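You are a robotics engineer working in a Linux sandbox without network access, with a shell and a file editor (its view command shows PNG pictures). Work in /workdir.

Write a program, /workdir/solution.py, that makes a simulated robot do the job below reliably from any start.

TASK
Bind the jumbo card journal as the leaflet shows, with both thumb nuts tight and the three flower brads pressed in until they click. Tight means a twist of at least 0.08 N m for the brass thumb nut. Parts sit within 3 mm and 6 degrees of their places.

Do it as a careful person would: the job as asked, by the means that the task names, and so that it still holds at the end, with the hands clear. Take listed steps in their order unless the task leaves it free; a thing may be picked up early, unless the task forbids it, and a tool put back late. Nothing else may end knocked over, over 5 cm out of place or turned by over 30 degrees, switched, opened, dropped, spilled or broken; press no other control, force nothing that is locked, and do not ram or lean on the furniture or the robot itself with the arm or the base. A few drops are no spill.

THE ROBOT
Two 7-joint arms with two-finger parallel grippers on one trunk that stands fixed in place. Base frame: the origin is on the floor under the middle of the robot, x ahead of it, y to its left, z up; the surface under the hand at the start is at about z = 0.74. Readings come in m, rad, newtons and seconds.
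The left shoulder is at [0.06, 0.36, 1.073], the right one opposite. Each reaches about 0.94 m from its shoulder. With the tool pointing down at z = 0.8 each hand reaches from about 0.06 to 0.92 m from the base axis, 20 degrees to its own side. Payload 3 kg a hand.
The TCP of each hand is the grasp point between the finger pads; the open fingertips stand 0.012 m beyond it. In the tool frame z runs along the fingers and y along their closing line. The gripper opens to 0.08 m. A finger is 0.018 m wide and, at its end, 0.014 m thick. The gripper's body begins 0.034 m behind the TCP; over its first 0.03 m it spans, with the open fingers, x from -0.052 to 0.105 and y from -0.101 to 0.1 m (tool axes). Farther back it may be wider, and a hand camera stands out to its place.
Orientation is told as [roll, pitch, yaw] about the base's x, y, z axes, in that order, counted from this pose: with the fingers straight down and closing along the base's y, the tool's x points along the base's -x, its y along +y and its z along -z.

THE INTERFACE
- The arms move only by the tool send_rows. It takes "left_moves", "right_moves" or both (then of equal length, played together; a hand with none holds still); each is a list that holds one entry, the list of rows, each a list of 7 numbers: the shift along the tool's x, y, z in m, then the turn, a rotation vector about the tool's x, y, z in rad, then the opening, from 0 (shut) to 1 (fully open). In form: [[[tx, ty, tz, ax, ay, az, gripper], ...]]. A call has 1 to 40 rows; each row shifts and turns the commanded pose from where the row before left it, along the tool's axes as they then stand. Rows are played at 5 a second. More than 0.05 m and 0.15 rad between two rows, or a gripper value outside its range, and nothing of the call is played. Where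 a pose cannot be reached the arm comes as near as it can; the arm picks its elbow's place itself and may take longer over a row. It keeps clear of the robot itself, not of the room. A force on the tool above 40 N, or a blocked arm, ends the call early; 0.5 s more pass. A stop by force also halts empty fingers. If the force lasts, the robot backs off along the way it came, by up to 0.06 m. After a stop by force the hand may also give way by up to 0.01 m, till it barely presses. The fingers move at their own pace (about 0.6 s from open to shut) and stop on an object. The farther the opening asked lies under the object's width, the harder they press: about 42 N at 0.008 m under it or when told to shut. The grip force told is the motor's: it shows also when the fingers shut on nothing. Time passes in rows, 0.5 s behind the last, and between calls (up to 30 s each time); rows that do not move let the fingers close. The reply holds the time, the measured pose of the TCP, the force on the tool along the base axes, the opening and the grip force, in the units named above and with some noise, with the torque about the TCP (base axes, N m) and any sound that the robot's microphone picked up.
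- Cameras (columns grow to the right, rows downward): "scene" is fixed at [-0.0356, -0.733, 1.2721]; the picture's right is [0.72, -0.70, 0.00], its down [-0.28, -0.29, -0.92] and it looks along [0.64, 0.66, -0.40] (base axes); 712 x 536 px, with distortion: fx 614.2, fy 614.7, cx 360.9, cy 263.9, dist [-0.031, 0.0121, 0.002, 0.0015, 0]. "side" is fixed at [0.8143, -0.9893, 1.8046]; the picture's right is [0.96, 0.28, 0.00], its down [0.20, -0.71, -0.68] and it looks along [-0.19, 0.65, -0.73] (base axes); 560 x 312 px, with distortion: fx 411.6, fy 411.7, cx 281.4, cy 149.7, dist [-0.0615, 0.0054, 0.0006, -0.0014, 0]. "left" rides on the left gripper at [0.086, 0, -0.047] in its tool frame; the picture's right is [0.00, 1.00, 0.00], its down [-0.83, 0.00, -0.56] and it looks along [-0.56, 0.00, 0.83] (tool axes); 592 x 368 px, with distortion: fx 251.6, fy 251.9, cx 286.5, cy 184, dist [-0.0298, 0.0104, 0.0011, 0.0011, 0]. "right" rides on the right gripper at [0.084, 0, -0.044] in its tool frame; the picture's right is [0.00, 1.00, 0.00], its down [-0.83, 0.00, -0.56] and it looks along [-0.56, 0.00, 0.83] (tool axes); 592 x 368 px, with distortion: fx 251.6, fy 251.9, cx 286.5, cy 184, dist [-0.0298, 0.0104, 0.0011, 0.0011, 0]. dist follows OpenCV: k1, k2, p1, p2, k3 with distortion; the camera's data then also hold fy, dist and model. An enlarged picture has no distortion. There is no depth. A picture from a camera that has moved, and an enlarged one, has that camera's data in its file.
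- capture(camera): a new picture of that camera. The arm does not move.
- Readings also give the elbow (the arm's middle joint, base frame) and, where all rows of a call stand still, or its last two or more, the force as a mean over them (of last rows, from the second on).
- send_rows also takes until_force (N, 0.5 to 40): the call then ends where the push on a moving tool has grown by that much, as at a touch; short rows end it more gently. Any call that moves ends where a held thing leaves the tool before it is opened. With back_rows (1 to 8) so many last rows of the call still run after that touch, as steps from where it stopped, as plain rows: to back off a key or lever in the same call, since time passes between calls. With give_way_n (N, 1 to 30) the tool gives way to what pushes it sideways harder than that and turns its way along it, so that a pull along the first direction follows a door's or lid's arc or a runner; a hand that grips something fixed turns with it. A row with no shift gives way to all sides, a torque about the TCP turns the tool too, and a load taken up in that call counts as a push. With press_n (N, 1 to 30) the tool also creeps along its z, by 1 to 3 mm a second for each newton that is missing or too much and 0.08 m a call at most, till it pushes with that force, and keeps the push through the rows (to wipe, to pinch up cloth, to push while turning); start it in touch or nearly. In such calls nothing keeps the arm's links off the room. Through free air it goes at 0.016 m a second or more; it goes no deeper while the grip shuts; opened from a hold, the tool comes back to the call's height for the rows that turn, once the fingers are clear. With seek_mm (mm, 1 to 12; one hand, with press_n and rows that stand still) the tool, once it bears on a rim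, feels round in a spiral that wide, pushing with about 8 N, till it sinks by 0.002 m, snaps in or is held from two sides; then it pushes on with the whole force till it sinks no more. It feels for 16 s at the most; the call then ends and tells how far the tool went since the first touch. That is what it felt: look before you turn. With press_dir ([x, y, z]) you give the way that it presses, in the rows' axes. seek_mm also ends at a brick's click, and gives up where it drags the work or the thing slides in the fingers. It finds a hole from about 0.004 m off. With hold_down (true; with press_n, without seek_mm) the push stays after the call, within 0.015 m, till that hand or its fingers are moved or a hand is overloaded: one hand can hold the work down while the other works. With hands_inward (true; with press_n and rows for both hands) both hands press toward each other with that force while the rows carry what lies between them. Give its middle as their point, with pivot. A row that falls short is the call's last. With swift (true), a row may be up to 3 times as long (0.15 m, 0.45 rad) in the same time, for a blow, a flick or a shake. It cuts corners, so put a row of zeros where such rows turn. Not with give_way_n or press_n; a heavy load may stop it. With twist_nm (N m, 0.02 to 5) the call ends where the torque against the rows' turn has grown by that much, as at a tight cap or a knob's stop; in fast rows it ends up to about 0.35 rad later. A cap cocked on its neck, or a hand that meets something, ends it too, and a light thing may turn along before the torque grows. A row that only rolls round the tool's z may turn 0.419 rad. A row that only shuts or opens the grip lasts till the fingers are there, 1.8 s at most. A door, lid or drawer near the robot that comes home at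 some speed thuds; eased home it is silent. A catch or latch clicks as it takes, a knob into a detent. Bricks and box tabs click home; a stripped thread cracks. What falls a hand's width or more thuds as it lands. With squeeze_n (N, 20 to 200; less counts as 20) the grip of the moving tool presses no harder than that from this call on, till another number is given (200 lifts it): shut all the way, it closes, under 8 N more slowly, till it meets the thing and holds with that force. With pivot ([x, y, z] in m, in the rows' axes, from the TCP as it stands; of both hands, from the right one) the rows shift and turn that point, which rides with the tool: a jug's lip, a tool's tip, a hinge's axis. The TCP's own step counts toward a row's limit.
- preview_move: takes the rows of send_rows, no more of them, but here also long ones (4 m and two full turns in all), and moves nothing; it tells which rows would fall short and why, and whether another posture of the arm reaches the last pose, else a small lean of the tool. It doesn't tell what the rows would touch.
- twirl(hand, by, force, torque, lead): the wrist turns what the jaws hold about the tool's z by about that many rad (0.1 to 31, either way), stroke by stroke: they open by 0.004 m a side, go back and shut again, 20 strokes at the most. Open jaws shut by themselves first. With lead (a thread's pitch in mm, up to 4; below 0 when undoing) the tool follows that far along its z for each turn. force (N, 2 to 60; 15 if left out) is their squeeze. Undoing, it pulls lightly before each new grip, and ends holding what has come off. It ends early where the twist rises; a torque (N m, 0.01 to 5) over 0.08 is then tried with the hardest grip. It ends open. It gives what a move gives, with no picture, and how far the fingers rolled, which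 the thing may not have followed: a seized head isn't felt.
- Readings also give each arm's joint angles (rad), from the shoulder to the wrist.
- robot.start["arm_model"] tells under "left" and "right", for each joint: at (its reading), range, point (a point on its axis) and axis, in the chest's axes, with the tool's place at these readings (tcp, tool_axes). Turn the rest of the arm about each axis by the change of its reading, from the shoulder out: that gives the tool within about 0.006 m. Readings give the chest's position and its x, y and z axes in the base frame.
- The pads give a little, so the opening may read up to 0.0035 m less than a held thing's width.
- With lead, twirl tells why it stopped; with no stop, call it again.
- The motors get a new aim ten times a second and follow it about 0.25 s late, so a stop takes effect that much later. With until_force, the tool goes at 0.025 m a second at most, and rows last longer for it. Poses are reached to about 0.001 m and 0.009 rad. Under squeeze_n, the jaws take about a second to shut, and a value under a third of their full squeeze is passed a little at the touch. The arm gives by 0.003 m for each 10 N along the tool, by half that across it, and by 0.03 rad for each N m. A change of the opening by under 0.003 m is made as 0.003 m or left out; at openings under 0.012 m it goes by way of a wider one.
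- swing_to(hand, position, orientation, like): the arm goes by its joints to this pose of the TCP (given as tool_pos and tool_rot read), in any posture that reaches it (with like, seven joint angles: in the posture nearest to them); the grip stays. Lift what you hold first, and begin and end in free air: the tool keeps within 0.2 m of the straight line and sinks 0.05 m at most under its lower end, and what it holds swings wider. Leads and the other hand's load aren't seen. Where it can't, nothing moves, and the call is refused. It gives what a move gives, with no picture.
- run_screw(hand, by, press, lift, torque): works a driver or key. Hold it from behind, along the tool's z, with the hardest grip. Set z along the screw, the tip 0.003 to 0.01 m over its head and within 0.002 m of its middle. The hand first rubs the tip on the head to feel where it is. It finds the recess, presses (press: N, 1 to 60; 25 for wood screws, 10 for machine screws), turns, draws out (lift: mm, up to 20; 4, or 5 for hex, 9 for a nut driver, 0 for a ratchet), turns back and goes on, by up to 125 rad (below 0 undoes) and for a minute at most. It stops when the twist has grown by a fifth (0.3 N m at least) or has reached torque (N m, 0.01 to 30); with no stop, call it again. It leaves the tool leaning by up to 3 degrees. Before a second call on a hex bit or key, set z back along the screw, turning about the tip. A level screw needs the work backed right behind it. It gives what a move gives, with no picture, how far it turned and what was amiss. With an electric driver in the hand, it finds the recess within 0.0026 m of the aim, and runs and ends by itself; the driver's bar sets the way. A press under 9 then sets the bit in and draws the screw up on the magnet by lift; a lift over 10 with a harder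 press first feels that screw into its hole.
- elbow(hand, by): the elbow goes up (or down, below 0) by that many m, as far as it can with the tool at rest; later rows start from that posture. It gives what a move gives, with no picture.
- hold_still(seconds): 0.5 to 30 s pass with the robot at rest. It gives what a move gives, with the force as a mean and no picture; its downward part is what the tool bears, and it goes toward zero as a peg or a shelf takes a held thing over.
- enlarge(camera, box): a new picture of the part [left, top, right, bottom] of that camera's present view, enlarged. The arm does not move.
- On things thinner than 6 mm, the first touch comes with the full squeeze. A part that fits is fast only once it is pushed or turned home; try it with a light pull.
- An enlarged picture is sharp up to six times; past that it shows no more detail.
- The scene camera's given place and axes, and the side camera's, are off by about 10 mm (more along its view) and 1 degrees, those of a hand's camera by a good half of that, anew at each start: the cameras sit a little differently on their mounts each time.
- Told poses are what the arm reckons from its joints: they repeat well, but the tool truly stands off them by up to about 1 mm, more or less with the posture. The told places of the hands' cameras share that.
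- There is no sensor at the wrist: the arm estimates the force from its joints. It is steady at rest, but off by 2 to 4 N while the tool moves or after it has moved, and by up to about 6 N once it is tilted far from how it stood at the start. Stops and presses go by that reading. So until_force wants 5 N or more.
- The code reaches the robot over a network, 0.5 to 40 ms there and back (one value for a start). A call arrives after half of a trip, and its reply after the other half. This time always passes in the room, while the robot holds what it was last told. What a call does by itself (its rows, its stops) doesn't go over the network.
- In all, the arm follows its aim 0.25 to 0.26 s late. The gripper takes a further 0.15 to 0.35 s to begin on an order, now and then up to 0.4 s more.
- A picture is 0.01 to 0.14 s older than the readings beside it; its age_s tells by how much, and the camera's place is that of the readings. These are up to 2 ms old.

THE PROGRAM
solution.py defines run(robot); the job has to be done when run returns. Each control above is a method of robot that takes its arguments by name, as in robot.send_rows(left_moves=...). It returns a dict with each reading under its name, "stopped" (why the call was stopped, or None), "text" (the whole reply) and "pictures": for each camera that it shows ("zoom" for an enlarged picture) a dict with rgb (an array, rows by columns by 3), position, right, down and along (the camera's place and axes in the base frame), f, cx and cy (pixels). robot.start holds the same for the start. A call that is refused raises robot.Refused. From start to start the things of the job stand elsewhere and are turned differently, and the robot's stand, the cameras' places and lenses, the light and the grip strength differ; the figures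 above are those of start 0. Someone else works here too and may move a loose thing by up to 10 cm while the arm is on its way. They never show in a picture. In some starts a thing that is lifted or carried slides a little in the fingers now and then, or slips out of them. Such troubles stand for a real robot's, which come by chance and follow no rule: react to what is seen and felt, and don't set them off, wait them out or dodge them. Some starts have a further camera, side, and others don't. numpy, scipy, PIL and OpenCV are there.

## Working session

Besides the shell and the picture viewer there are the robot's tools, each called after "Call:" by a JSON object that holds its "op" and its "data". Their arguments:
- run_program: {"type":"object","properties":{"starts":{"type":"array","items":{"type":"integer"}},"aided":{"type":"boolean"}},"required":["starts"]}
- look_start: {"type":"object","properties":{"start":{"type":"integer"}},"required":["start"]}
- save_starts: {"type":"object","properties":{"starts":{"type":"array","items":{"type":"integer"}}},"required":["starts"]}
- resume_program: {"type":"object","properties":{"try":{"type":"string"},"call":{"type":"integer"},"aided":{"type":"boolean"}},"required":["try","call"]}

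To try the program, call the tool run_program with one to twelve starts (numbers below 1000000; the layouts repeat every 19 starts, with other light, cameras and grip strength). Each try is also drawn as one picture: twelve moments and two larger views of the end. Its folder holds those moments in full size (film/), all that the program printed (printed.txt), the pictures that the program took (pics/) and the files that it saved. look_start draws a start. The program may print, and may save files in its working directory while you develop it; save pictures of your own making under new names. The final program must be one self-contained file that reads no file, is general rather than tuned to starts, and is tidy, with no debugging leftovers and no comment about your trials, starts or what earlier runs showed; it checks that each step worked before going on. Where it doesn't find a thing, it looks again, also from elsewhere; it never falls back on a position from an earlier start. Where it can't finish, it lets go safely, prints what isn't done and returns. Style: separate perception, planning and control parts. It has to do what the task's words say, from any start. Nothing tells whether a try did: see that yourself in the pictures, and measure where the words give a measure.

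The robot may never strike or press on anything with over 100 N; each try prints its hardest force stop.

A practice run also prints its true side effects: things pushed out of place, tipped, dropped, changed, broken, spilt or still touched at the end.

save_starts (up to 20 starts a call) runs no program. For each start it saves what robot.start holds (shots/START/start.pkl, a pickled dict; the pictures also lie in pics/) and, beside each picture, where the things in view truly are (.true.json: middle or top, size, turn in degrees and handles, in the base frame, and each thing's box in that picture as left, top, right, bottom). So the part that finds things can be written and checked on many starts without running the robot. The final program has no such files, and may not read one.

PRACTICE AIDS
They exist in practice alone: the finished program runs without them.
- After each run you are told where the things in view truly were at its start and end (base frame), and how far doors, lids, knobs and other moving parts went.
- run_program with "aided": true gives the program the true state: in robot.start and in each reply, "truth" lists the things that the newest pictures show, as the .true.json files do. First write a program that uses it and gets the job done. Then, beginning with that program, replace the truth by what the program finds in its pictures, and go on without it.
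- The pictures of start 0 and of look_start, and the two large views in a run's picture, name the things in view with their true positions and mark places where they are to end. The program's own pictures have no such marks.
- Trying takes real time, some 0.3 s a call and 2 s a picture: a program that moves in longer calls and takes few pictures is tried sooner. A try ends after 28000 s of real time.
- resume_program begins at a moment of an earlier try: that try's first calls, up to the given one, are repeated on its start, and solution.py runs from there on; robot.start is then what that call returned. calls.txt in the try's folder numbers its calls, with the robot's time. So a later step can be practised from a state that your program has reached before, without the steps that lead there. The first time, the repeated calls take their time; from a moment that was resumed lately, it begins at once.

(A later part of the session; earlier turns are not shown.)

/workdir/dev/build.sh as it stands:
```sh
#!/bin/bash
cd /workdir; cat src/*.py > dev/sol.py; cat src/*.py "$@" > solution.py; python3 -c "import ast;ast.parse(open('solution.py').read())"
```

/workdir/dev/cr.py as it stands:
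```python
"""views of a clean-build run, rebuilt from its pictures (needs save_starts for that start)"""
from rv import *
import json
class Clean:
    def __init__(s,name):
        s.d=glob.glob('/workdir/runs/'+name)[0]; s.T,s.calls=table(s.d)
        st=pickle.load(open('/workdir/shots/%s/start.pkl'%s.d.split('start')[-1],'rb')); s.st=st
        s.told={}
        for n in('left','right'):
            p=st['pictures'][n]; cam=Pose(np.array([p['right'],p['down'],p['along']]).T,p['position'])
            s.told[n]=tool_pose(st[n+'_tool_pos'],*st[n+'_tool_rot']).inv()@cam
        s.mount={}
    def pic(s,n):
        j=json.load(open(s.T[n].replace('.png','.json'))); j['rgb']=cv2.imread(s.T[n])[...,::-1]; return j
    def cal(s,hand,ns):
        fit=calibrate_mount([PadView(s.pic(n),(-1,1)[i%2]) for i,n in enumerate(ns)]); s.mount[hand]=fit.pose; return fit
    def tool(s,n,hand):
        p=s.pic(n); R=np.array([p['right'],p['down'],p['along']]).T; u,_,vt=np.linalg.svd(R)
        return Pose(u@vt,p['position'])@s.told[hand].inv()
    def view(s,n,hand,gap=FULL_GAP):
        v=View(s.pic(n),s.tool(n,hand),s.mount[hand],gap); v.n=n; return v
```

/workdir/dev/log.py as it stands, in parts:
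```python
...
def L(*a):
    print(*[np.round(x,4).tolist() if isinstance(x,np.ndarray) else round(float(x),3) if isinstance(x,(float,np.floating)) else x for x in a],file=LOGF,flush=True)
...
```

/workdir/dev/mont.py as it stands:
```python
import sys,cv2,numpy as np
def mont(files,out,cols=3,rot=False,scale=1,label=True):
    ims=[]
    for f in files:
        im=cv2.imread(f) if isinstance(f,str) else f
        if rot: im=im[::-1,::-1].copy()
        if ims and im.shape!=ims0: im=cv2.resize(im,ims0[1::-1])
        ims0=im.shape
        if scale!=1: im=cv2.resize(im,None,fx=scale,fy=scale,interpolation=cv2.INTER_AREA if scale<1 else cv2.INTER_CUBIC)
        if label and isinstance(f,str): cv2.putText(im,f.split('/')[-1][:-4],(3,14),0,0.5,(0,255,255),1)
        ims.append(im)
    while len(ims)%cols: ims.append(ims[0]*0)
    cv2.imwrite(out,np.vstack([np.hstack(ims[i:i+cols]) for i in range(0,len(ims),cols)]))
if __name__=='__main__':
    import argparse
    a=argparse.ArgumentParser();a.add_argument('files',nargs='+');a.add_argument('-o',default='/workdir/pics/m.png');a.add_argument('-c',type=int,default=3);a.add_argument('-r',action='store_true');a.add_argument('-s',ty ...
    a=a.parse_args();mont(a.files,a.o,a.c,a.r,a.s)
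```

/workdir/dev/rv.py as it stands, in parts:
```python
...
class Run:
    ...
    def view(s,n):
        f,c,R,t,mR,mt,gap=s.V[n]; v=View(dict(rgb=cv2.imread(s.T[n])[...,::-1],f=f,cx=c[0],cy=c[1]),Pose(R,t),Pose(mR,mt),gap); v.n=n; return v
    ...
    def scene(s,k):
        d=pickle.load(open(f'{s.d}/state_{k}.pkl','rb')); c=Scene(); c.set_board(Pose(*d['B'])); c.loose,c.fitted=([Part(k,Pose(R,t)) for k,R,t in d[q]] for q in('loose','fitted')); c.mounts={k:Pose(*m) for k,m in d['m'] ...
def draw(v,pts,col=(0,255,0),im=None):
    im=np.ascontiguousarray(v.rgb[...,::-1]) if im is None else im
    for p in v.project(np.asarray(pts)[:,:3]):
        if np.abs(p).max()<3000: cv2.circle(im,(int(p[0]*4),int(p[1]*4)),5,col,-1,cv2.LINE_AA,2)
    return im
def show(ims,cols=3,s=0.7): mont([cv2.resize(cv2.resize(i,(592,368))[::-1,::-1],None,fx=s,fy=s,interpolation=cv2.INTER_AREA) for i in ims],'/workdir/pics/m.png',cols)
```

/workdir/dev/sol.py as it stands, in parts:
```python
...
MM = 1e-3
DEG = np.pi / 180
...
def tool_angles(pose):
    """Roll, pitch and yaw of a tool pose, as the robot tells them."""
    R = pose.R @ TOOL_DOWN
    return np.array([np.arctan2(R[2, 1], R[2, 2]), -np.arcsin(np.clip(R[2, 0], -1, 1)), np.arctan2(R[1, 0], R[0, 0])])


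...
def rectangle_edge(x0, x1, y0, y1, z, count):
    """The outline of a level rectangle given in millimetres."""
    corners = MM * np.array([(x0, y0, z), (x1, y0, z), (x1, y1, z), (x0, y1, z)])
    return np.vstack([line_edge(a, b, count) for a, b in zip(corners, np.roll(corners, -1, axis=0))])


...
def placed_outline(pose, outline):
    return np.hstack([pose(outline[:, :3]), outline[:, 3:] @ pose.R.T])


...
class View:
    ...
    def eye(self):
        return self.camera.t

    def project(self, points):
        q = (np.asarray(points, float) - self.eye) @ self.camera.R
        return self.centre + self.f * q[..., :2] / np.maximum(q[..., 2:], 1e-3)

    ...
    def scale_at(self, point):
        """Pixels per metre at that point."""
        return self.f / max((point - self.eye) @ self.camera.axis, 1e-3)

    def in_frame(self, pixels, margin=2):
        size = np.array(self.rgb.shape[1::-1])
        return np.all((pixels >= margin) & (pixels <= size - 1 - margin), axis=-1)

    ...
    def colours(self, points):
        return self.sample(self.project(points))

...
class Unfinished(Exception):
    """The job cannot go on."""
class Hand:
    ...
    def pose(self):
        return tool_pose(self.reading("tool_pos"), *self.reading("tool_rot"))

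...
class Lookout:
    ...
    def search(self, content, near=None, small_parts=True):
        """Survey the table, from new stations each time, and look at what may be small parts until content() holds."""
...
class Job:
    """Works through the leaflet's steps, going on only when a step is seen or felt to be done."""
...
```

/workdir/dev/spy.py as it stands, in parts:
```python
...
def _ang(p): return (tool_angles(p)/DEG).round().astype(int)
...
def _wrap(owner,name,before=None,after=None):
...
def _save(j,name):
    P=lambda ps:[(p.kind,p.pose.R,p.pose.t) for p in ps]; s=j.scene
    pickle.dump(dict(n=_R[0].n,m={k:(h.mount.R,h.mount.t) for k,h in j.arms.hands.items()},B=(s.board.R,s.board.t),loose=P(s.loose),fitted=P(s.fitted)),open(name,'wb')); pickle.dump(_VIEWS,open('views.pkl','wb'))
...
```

```bash
cd /workdir && sed -n '236,280p' runs/020_start208/calls.txt | tr '\n' ';'; echo; sed -n '690,750p' runs/020_start208/calls.txt | tr '\n' ';'; cat > dev/e_208e.py <<'EOF'
from cr import *
np.set_printoptions(precision=3,suppress=True,linewidth=150)
r=Clean('020_start208')
r.cal('left',[5,6,12,13]); r.cal('right',[16,17,22,23])
for n in r.calls:
    if 264<n<745:
        t=r.tool(n,'right')
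        if t.t[2]<0.805: print(n,t.t,np.round(tool_angles(t)/DEG))
EOF
dev/py dev/e_208e.py
```

```text
236 190.0 s send_rows;237 190.7 s send_rows;238 191.4 s send_rows;239 191.4 s enlarge;240 211.7 s send_rows;241 212.4 s send_rows;242 212.4 s enlarge;243 214.6 s send_rows;244 216.2 s send_rows;245 217.8 s send_rows;246 217.8 s enlarge;247 221.1 s send_rows;248 221.8 s send_rows;249 222.5 s send_rows;250 224.6 s send_rows;251 225.7 s send_rows;252 227.7 s send_rows;253 229.2 s send_rows;254 229.9 s send_rows;255 230.7 s send_rows;256 230.7 s enlarge;257 232.4 s send_rows;258 233.1 s send_rows;259 233.8 s send_rows;260 233.8 s enlarge;261 235.5 s send_rows;262 236.2 s send_rows;263 236.2 s enlarge;264 257.0 s send_rows;265 257.7 s send_rows;266 261.6 s send_rows;267 262.3 s send_rows;268 263.0 s send_rows;269 263.0 s enlarge;270 264.3 s send_rows;271 265.0 s send_rows;272 265.1 s enlarge;273 266.4 s send_rows;274 267.1 s send_rows;275 267.1 s enlarge;276 269.7 s send_rows;277 270.4 s send_rows;278 271.1 s send_rows;279 271.1 s enlarge;280 273.2 s send_rows;
690 783.4 s send_rows;691 784.7 s send_rows;692 786.2 s send_rows;693 786.2 s enlarge;694 797.5 s send_rows;695 798.2 s send_rows;696 798.9 s send_rows;697 802.6 s send_rows;698 803.3 s send_rows;699 804.0 s send_rows;700 804.0 s enlarge;701 805.3 s send_rows;702 806.0 s send_rows;703 806.0 s enlarge;704 807.6 s send_rows;705 808.3 s send_rows;706 808.3 s enlarge;707 811.5 s send_rows;708 812.2 s send_rows;709 812.2 s enlarge;710 814.5 s send_rows;711 816.0 s send_rows;712 817.5 s send_rows;713 820.5 s send_rows;714 821.1 s send_rows;715 821.9 s send_rows;716 821.9 s enlarge;717 823.4 s send_rows;718 823.4 s enlarge;719 828.3 s send_rows;720 828.4 s enlarge;721 829.3 s send_rows;722 830.6 s send_rows;723 832.1 s send_rows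;724 832.1 s enlarge;725 843.2 s send_rows;726 843.9 s send_rows;727 844.6 s send_rows;728 846.9 s send_rows;729 847.6 s send_rows;730 848.4 s send_rows;731 848.4 s enlarge;732 848.4 s enlarge;733 848.4 s enlarge;734 848.4 s enlarge;735 848.4 s enlarge;736 848.4 s enlarge;737 850.8 s send_rows;738 851.5 s send_rows;739 851.5 s enlarge;740 851.5 s enlarge;741 851.5 s enlarge;742 851.5 s enlarge;743 851.5 s enlarge;744 851.5 s enlarge;745 853.5 s send_rows;746 854.2 s send_rows;747 854.9 s send_rows;748 854.9 s enlarge;749 854.9 s enlarge;750 854.9 s enlarge;279 [0.557 0.184 0.783] [-0. -0. -0.]
308 [ 0.603 -0.215  0.793] [ 0. -0. 60.]
352 [0.644 0.11  0.794] [  0.  -0. -90.]
386 [ 0.599 -0.043  0.793] [  1.  -0. -90.]
414 [0.489 0.024 0.783] [  0.   0. -90.]
456 [0.819 0.282 0.795] [   0.    0. -163.]
489 [ 0.515 -0.185  0.783] [  0.   0. -90.]
519 [ 0.627 -0.279  0.793] [ 0. -0. -0.]
564 [0.591 0.31  0.794] [  0.  -0. -90.]
601 [ 0.701 -0.201  0.794] [-0. -7. 15.]
633 [ 0.457 -0.167  0.783] [  0.  -0. -90.]
672 [0.788 0.11  0.794] [  0.   0. -90.]
709 [ 0.824 -0.372  0.794] [-0. -7. 45.]
```

```bash
cd /workdir; cat > dev/t_clear.py <<'EOF'


def _d(t): return t and (t.final,round(t.cost,2),'LR'[t.grasp.side<0],_ang(t.grasp.tool).tolist(),t.grasp.opening)
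_wrap(Scene,'will_be_shut_in',after=lambda r,s,p:p.pose.t[0]>s.jig.t[0] and L(' shut',p.kind,p.pose.t.round(4),r))
_wrap(_G,'plan_transfer',after=lambda r,p,*a,**k:L('  plan',p.kind,p.pose.t.round(4),_d(r)))
_wrap(Job,'clear_behind_jig',before=lambda j:_save(j,'state_-1.pkl'))
def _stop(j,st): _save(j,'state_0.pkl'); raise Unfinished('diagnostic end')
Job.do_step=_stop
EOF
dev/build.sh dev/log.py dev/spy.py dev/t_clear.py
```

```text
(no output)
```

Call:
{"op": "run_program", "data": {"starts": [208,37,56], "aided": true}}

```text
start 208: the program ran to its end; ended at 470 s after 466 calls; force stops 0; side effects: none; picture: runs/022_start208/film.png
truly, at the start (base frame, m): brown spacer bead middle [0.839, -0.104, 0.754], turned -83.0 degrees; brown spacer bead middle [0.603, -0.217, 0.754], turned -3.0 degrees; green fern page middle [0.643, 0.115, 0.755], turned -90.0 degrees; white spacer bead middle [0.81, -0.041, 0.754], turned -38.0 degrees; white spacer bead middle [0.599, -0.043, 0.754], turned -48.0 degrees; pink aster page middle [0.823, 0.282, 0.755], turned -164.0 degrees; brown spacer bead middle [0.824, -0.373, 0.754], turned 53.0 degrees; brown spacer bead middle [0.555, 0.183, 0.744], turned 125.0 degrees; yellow daisy page middle [0.59, 0.314, 0.755], turned -90.0 degrees; white spacer bead middle [0.702, -0.202, 0.754], turned -2.0 degrees; white spacer bead middle [0.457, -0.168, 0.744], turned -125.0 degrees; blue finch page middle [0.787, 0.115, 0.755], turned -90.0 degrees; brown spacer bead middle [0.627, -0.28, 0.754], turned -104.0 degrees; brown spacer bead middle [0.516, -0.185, 0.744], turned -63.0 degrees; front cover middle [0.787, -0.18, 0.764], turned -90.0 degrees; brass thumb nut middle [0.706, -0.275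, 0.757], turned 172.0 degrees
truly, at the end (base frame, m): brown spacer bead middle [0.49, 0.099, 0.744], turned -80.0 degrees; brown spacer bead middle [0.603, -0.217, 0.754], turned -3.0 degrees; green fern page middle [0.643, 0.115, 0.755], turned -90.0 degrees; white spacer bead middle [0.49, 0.024, 0.744], turned -58.0 degrees; white spacer bead middle [0.599, -0.043, 0.754], turned -48.0 degrees; pink aster page middle [0.823, 0.282, 0.755], turned -164.0 degrees; brown spacer bead middle [0.824, -0.373, 0.754], turned 53.0 degrees; brown spacer bead middle [0.555, 0.183, 0.744], turned 125.0 degrees; yellow daisy page middle [0.59, 0.314, 0.755], turned -90.0 degrees; white spacer bead middle [0.702, -0.202, 0.754], turned -2.0 degrees; white spacer bead middle [0.457, -0.168, 0.744], turned -125.0 degrees; blue finch page middle [0.787, 0.115, 0.755], turned -90.0 degrees; brown spacer bead middle [0.627, -0.28, 0.754], turned -104.0 degrees; brown spacer bead middle [0.516, -0.185, 0.744], turned -63.0 degrees; front cover middle [0.787, -0.18, 0.764], turned -90.0 degrees; brass thumb nut middle [0.706, -0.275, 0.757], turned 172.0 degrees
Stopped (diagnostic end). Not done: brown bead, brown bead, green page, white bead, white bead, pink page, brown bead, brown bead, yellow page, white bead, white bead, blue page, brown bead, brown bead, front cover, nut, nut, brad, brad, brad.

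start 37: the program ran to its end; ended at 273 s after 271 calls; force stops 0; side effects: none; picture: runs/022_start37/film.png
truly, at the start (base frame, m): brown spacer bead middle [0.839, -0.104, 0.754], turned -83.0 degrees; brown spacer bead middle [0.603, -0.217, 0.754], turned -3.0 degrees; green fern page middle [0.643, 0.115, 0.755], turned -90.0 degrees; white spacer bead middle [0.81, -0.041, 0.754], turned -38.0 degrees; white spacer bead middle [0.599, -0.043, 0.754], turned -48.0 degrees; pink aster page middle [0.823, 0.282, 0.755], turned -164.0 degrees; brown spacer bead middle [0.824, -0.373, 0.754], turned 53.0 degrees; brown spacer bead middle [0.555, 0.183, 0.744], turned 125.0 degrees; yellow daisy page middle [0.59, 0.314, 0.755], turned -90.0 degrees; white spacer bead middle [0.702, -0.202, 0.754], turned -2.0 degrees; white spacer bead middle [0.457, -0.168, 0.744], turned -125.0 degrees; blue finch page middle [0.787, 0.115, 0.755], turned -90.0 degrees; brown spacer bead middle [0.627, -0.28, 0.754], turned -104.0 degrees; brown spacer bead middle [0.516, -0.186, 0.744], turned -64.0 degrees; front cover middle [0.787, -0.18, 0.764], turned -90.0 degrees; brass thumb nut middle [0.706, -0.275, 0.757], turned 172.0 degrees
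truly, at the end (base frame, m): brown spacer bead middle [0.49, 0.1, 0.744], turned -80.0 degrees; brown spacer bead middle [0.603, -0.217, 0.754], turned -3.0 degrees; green fern page middle [0.643, 0.115, 0.755], turned -90.0 degrees; white spacer bead middle [0.49, 0.025, 0.744], turned -56.0 degrees; white spacer bead middle [0.599, -0.043, 0.754], turned -48.0 degrees; pink aster page middle [0.823, 0.282, 0.755], turned -164.0 degrees; brown spacer bead middle [0.824, -0.373, 0.754], turned 53.0 degrees; brown spacer bead middle [0.555, 0.183, 0.744], turned 125.0 degrees; yellow daisy page middle [0.59, 0.314, 0.755], turned -90.0 degrees; white spacer bead middle [0.702, -0.202, 0.754], turned -2.0 degrees; white spacer bead middle [0.457, -0.168, 0.744], turned -125.0 degrees; blue finch page middle [0.787, 0.115, 0.755], turned -90.0 degrees; brown spacer bead middle [0.627, -0.28, 0.754], turned -104.0 degrees; brown spacer bead middle [0.516, -0.186, 0.744], turned -64.0 degrees; front cover middle [0.787, -0.18, 0.764], turned -90.0 degrees; brass thumb nut middle [0.706, -0.275, 0.757], turned 172.0 degrees
Stopped (diagnostic end). Not done: brown bead, brown bead, green page, white bead, white bead, pink page, brown bead, brown bead, yellow page, white bead, white bead, blue page, brown bead, brown bead, front cover, nut, nut, brad, brad, brad.

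start 56: the program ran to its end; ended at 446 s after 439 calls; force stops 0; side effects: none; picture: runs/022_start56/film.png
truly, at the start (base frame, m): brown spacer bead middle [0.839, -0.104, 0.754], turned -83.0 degrees; brown spacer bead middle [0.603, -0.217, 0.754], turned -3.0 degrees; green fern page middle [0.643, 0.115, 0.755], turned -90.0 degrees; white spacer bead middle [0.81, -0.041, 0.754], turned -38.0 degrees; white spacer bead middle [0.599, -0.043, 0.754], turned -48.0 degrees; pink aster page middle [0.823, 0.282, 0.755], turned -164.0 degrees; brown spacer bead middle [0.824, -0.373, 0.754], turned 53.0 degrees; brown spacer bead middle [0.555, 0.183, 0.744], turned 125.0 degrees; yellow daisy page middle [0.59, 0.314, 0.755], turned -90.0 degrees; white spacer bead middle [0.702, -0.202, 0.754], turned -2.0 degrees; white spacer bead middle [0.457, -0.168, 0.744], turned -125.0 degrees; blue finch page middle [0.787, 0.115, 0.755], turned -90.0 degrees; brown spacer bead middle [0.627, -0.28, 0.754], turned -104.0 degrees; brown spacer bead middle [0.516, -0.186, 0.744], turned -64.0 degrees; front cover middle [0.787, -0.18, 0.764], turned -90.0 degrees; brass thumb nut middle [0.706, -0.275, 0.757], turned 172.0 degrees
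truly, at the end (base frame, m): brown spacer bead middle [0.467, -0.051, 0.744], turned 180.0 degrees; brown spacer bead middle [0.603, -0.217, 0.754], turned -3.0 degrees; green fern page middle [0.643, 0.115, 0.755], turned -90.0 degrees; white spacer bead middle [0.491, 0.049, 0.744], turned -55.0 degrees; white spacer bead middle [0.599, -0.043, 0.754], turned -48.0 degrees; pink aster page middle [0.823, 0.282, 0.755], turned -164.0 degrees; brown spacer bead middle [0.824, -0.373, 0.754], turned 53.0 degrees; brown spacer bead middle [0.555, 0.183, 0.744], turned 125.0 degrees; yellow daisy page middle [0.59, 0.314, 0.755], turned -90.0 degrees; white spacer bead middle [0.702, -0.202, 0.754], turned -2.0 degrees; white spacer bead middle [0.457, -0.168, 0.744], turned -125.0 degrees; blue finch page middle [0.787, 0.115, 0.755], turned -90.0 degrees; brown spacer bead middle [0.627, -0.28, 0.754], turned -104.0 degrees; brown spacer bead middle [0.491, -0.126, 0.744], turned -73.0 degrees; front cover middle [0.787, -0.18, 0.764], turned -90.0 degrees; brass thumb nut middle [0.706, -0.275, 0.757], turned 172.0 degrees
Stopped (diagnostic end). Not done: brown bead, brown bead, green page, white bead, white bead, pink page, brown bead, brown bead, yellow page, white bead, white bead, blue page, brown bead, brown bead, front cover, nut, nut, brad, brad, brad.
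```

```bash
cd /workdir; cp dev/solution_020.py solution.py; cut -c1-130 runs/022_start208/log.txt | grep -v '^   #'; echo; grep -E "shut|plan|SURVEY|MISHAP" runs/022_start37/log.txt runs/022_start56/log.txt | cut -c1-160
```

```text
mount [77.13, -0.71, -45.76] s0.99/144 @4
mount [77.18, -0.78, -45.74] s1.00/144 @11
mount [76.98, -0.72, -45.97] s1.00/288 @13
mount [89.23, 3.25, -54.71] s0.99/144 @15
mount [89.31, 3.3, -54.58] s1.00/144 @22
mount [89.46, 3.41, -54.24] s0.99/288 @24
SURVEY @24 t8 w0.2
  mark [0.76, -3.82, 0.25] s0.90/216 @69
 card green page [0.644, 0.116, 0.753] 0 0.0 s0.81/554 @69
 card pink page [0.824, 0.282, 0.753] -74 1.2 s0.82/309 @69
 card yellow page [0.591, 0.315, 0.751] 0 0.4 s0.94/278 @69
 card blue page [0.788, 0.116, 0.753] 0 0.2 s0.77/520 @69
 card front cover [0.787, -0.178, 0.76] 0 1.1 s0.74/429 @69
 found brown bead [0.556, 0.183, 0.744] 0.8 @80
 found brad [0.531, -0.03, 0.749] 0.3 @90
 found white bead [0.81, -0.041, 0.755] 0.4 @99
 found white bead [0.599, -0.043, 0.755] 0.4 @109
 found brown bead [0.839, -0.102, 0.754] 0.3 @121
 found brad [0.557, -0.109, 0.748] 44.2 @130
 found white bead [0.457, -0.168, 0.745] 0.2 @141
 found brown bead [0.515, -0.185, 0.744] 0.2 @153
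 found white bead [0.702, -0.201, 0.755] 0.1 @164
 found brown bead [0.603, -0.216, 0.754] 0.1 @176
 found None [0.554, -0.229, 0.747] None @187
 found nut [0.706, -0.274, 0.757] 0.1 @197
 found brown bead [0.627, -0.279, 0.754] 0.2 @207
 found nut [0.841, -0.298, 0.757] 0.0 @216
 found brown bead [0.824, -0.372, 0.754] 0.3 @226
 found None [0.768, 0.307, 0.759] None @240
 found None [0.725, -0.228, 0.768] None @252
 found None [0.731, 0.147, 0.76] None @266
 found None [0.731, 0.075, 0.76] None @278
 found None [0.765, 0.322, 0.758] None @289
 found None [0.73, 0.088, 0.76] None @299
 found None [0.534, 0.264, 0.758] None @308
SURVEY @308 t276 w5.0
 card green page [0.645, 0.117, 0.752] 0 0.8 s0.87/351 @343
 card pink page [0.825, 0.283, 0.752] -73 0.7 s0.91/213 @343
 card yellow page [0.591, 0.315, 0.75] 0 0.3 s1.00/209 @343
 card blue page [0.788, 0.116, 0.752] 0 0.6 s0.83/460 @343
 card front cover [0.786, -0.177, 0.757] 0 1.7 s0.89/405 @343
 found None [0.556, 0.186, 0.755] None @358
 found None [0.807, -0.044, 0.766] None @369
 found None [0.597, -0.047, 0.765] None @380
 found None [0.835, -0.105, 0.765] None @394
 found None [0.556, -0.115, 0.758] None @405
 found brad [0.548, -0.162, 0.747] 38.7 @415
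  plan white bead [0.8102, -0.0411, 0.7546] None
 shut white bead [0.8102, -0.0411, 0.7546] True
  plan white bead [0.8102, -0.0411, 0.7546] (False, np.float64(5.59), 'R', [0, -21, 60], np.float64(0.029))
 try [0.81, -0.041, 0.755] 0.4 R stage [0, -21, 60] [0, -21, 42] c5.6 @415 t377 w7.3
  below [-0.26, 1.41, 0.01] s1.00/86 @418
  shut 14.1 [-0.15, -0.41, 0.27]
  inhand [4.2, -0.0, 9.09] d [0.2, -0.0, 0.09] [0.1, 0.6, -0.0] s1.00/57 @422
  lower True [0.28, -0.07, 0.13] [0.1, 0.6, -0.3] gap 14.1
 found white bead [0.49, 0.025, 0.745] 0.1 @438
  plan brown bead [0.839, -0.1025, 0.7542] None
 shut brown bead [0.839, -0.1025, 0.7542] True
  plan brown bead [0.839, -0.1025, 0.7542] (False, np.float64(5.85), 'R', [0, -21, 45], np.float64(0.029))
 try [0.839, -0.102, 0.754] 0.3 R stage [0, -21, 45] [0, -21, 47] c5.9 @438 t424 w8.2
  below [0.49, 0.17, -0.12] s1.00/87 @442
  shut 14.1 [0.38, 0.1, 0.31]
  inhand [6.32, 0.03, 8.28] d [0.82, 0.03, -0.72] [-0.0, 0.8, 0.0] s0.98/60 @446
  lower True [-0.76, -0.26, 0.2] [-0.8, 0.0, 0.1] gap 14.1
 found brown bead [0.491, 0.098, 0.744] 0.5 @464
 shut nut [0.8408, -0.2977, 0.7566] False
 shut brown bead [0.8242, -0.3716, 0.7542] False
 shut pink page [0.8245, 0.2828, 0.7515] False
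 shut blue page [0.7882, 0.1162, 0.7524] False
 shut front cover [0.7856, -0.1775, 0.757] False
END @466 t470 w9.1

runs/022_start37/log.txt:SURVEY @24 t8 w0.2
runs/022_start37/log.txt: shut pink page [0.8244, 0.2826, 0.751] False
runs/022_start37/log.txt: shut blue page [0.7889, 0.1148, 0.7505] False
runs/022_start37/log.txt: shut front cover [0.7889, -0.1805, 0.7595] False
runs/022_start37/log.txt:  plan white bead [0.8102, -0.0413, 0.7548] None
runs/022_start37/log.txt: shut white bead [0.8102, -0.0413, 0.7548] True
runs/022_start37/log.txt:  plan white bead [0.8102, -0.0413, 0.7548] (False, np.float64(5.6), 'R', [-1, -21, 60], np.float64(0.029))
runs/022_start37/log.txt:  shut 14.0 [0.34, 0.74, 0.66]
runs/022_start37/log.txt:  plan brown bead [0.8395, -0.1042, 0.7541] None
runs/022_start37/log.txt: shut brown bead [0.8395, -0.1042, 0.7541] True
runs/022_start37/log.txt:  plan brown bead [0.8395, -0.1042, 0.7541] (False, np.float64(6.61), 'R', [0, -21, 45], np.float64(0.019))
runs/022_start37/log.txt:  shut 14.0 [0.7, -0.17, -0.2]
runs/022_start37/log.txt: shut nut [0.8412, -0.2991, 0.7565] False
runs/022_start37/log.txt: shut brown bead [0.8244, -0.3733, 0.7541] False
runs/022_start56/log.txt:SURVEY @23 t8 w0.2
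runs/022_start56/log.txt:SURVEY @299 t270 w4.8
runs/022_start56/log.txt:  plan white bead [0.8094, -0.0411, 0.7541] None
runs/022_start56/log.txt: shut white bead [0.8094, -0.0411, 0.7541] True
runs/022_start56/log.txt:  plan white bead [0.8094, -0.0411, 0.7541] (False, np.float64(5.8), 'R', [0, -21, 60], np.float64(0.029))
runs/022_start56/log.txt:  shut 14.1 [0.35, -0.46, -0.03]
runs/022_start56/log.txt:  plan brown bead [0.8383, -0.1038, 0.7537] None
runs/022_start56/log.txt: shut brown bead [0.8383, -0.1038, 0.7537] True
runs/022_start56/log.txt:  plan brown bead [0.8383, -0.1038, 0.7537] (False, np.float64(8.58), 'R', [0, 37, 135], np.float64(0.019))
runs/022_start56/log.txt:  shut 13.7 [-0.48, -0.63, 0.18]
runs/022_start56/log.txt: shut nut [0.8405, -0.2989, 0.7557] False
runs/022_start56/log.txt: shut brown bead [0.8236, -0.3727, 0.7537] False
runs/022_start56/log.txt: shut pink page [0.8228, 0.2811, 0.7511] False
runs/022_start56/log.txt: shut blue page [0.787, 0.1138, 0.7508] False
runs/022_start56/log.txt: shut front cover [0.7871, -0.1786, 0.7545] False
```

```bash
cd /workdir
grep -n SURVEY runs/017_start42/log.txt; cat > dev/e_rest.py <<'EOF'
from rv import *
r=Run('017_start42'); sc=r.scene(19)
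import re
firsts=[int(re.search(r'@(\d+)',l)[1]) for l in open(r.d+'/log.txt') if l.startswith('SURVEY')]
ims=[]
target=sc.board(np.array([0.072,-0.15,0.004]))
for n in sorted(r.V):
    if n>firsts[1]-250 and n in r.T and np.linalg.norm(r.V[n][3])>0:
        v=r.view(n)
        if v.in_frame(v.project(target),60) and (target-v.eye)@v.camera.axis>0:
            print(n,round(v.scale_at(target)/1000,2),v.eye.round(2)); ims.append((v.scale_at(target),v))
ims.sort(key=lambda a:-a[0])
show([draw(v,placed_outline(sc.board,rectangle_edge(7,137,-204,-96,8,12))) for _,v in ims[:6]],3,0.75)
EOF
dev/py dev/e_rest.py
```

```text
4:SURVEY @20 t11 w0.2
33:SURVEY @300 t293 w7.0
47:SURVEY @421 t425 w9.9
162:SURVEY @860 t1001 w23.6
333:SURVEY @1360 t1690 w64.7
342:SURVEY @1482 t1813 w67.0
351:SURVEY @1606 t1942 w69.3
54 1.92 [ 0.65 -0.22  1.11]
335 1.97 [ 0.7  -0.3   1.11]
444 1.89 [0.67 0.16 1.1 ]
455 1.94 [ 0.68 -0.15  1.11]
884 1.87 [0.64 0.23 1.1 ]
894 1.92 [ 0.65 -0.22  1.11]
1080 1.17 [0.67 0.11 0.89]
1141 2.34 [ 0.69 -0.25  0.91]
1145 2.33 [ 0.63 -0.06  0.91]
1148 2.29 [ 0.6  -0.18  0.89]
1164 2.86 [ 0.65 -0.14  0.85]
1184 1.32 [0.58 0.01 0.9 ]
1383 1.87 [0.64 0.23 1.1 ]
1393 1.92 [ 0.65 -0.22  1.11]
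1519 1.98 [ 0.7  -0.3   1.11]
1628 1.9 [0.67 0.16 1.1 ]
1639 1.94 [ 0.68 -0.15  1.11]
```

View /workdir/pics/m.png

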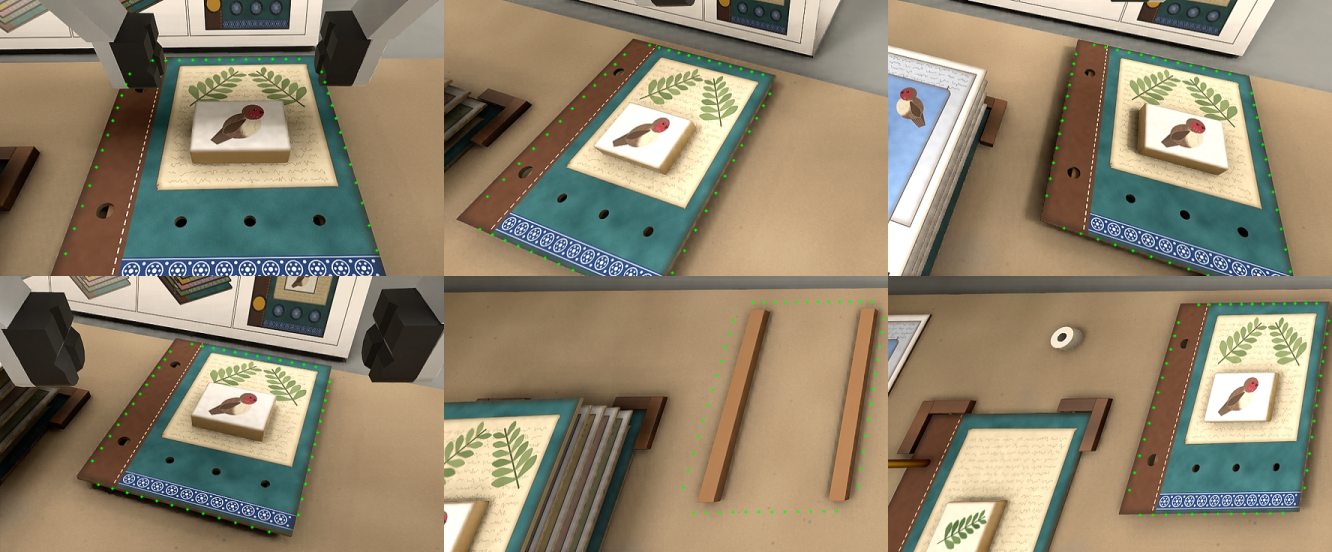

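```bash
cd /workdir && cat > dev/e_rest2.py <<'EOF'
from rv import *
r=Run('017_start42'); sc=r.scene(19)
ims=[]
for n in (1393,1519,1639):
    v=r.view(n)
    xs=np.arange(150,-5,-0.25); ys=np.arange(-50,-215,-0.25)
    P=np.stack(np.meshgrid(xs,ys,indexing='ij')+(np.full((len(xs),len(ys)),8.0),),-1)*MM
    im=np.ascontiguousarray(np.uint8(np.clip(v.colours(sc.board(P)),0,255))[...,::-1])
    for x in range(0,150,20): cv2.line(im,(0,int((150-x)*4)),(12,int((150-x)*4)),(0,255,255),1); cv2.putText(im,str(x),(14,int((150-x)*4)+4),0,0.4,(0,255,255),1)
    for y in range(-60,-215,-20): cv2.line(im,(int((-50-y)*4),0),(int((-50-y)*4),60),(0,255,255),1); cv2.putText(im,str(y),(int((-50-y)*4)+2,12),0,0.4,(0,255,255),1)
    ims.append(im)
mont(ims[::2],'/workdir/pics/m.png',2)
EOF
dev/py dev/e_rest2.py
```

```text
(no output)
```

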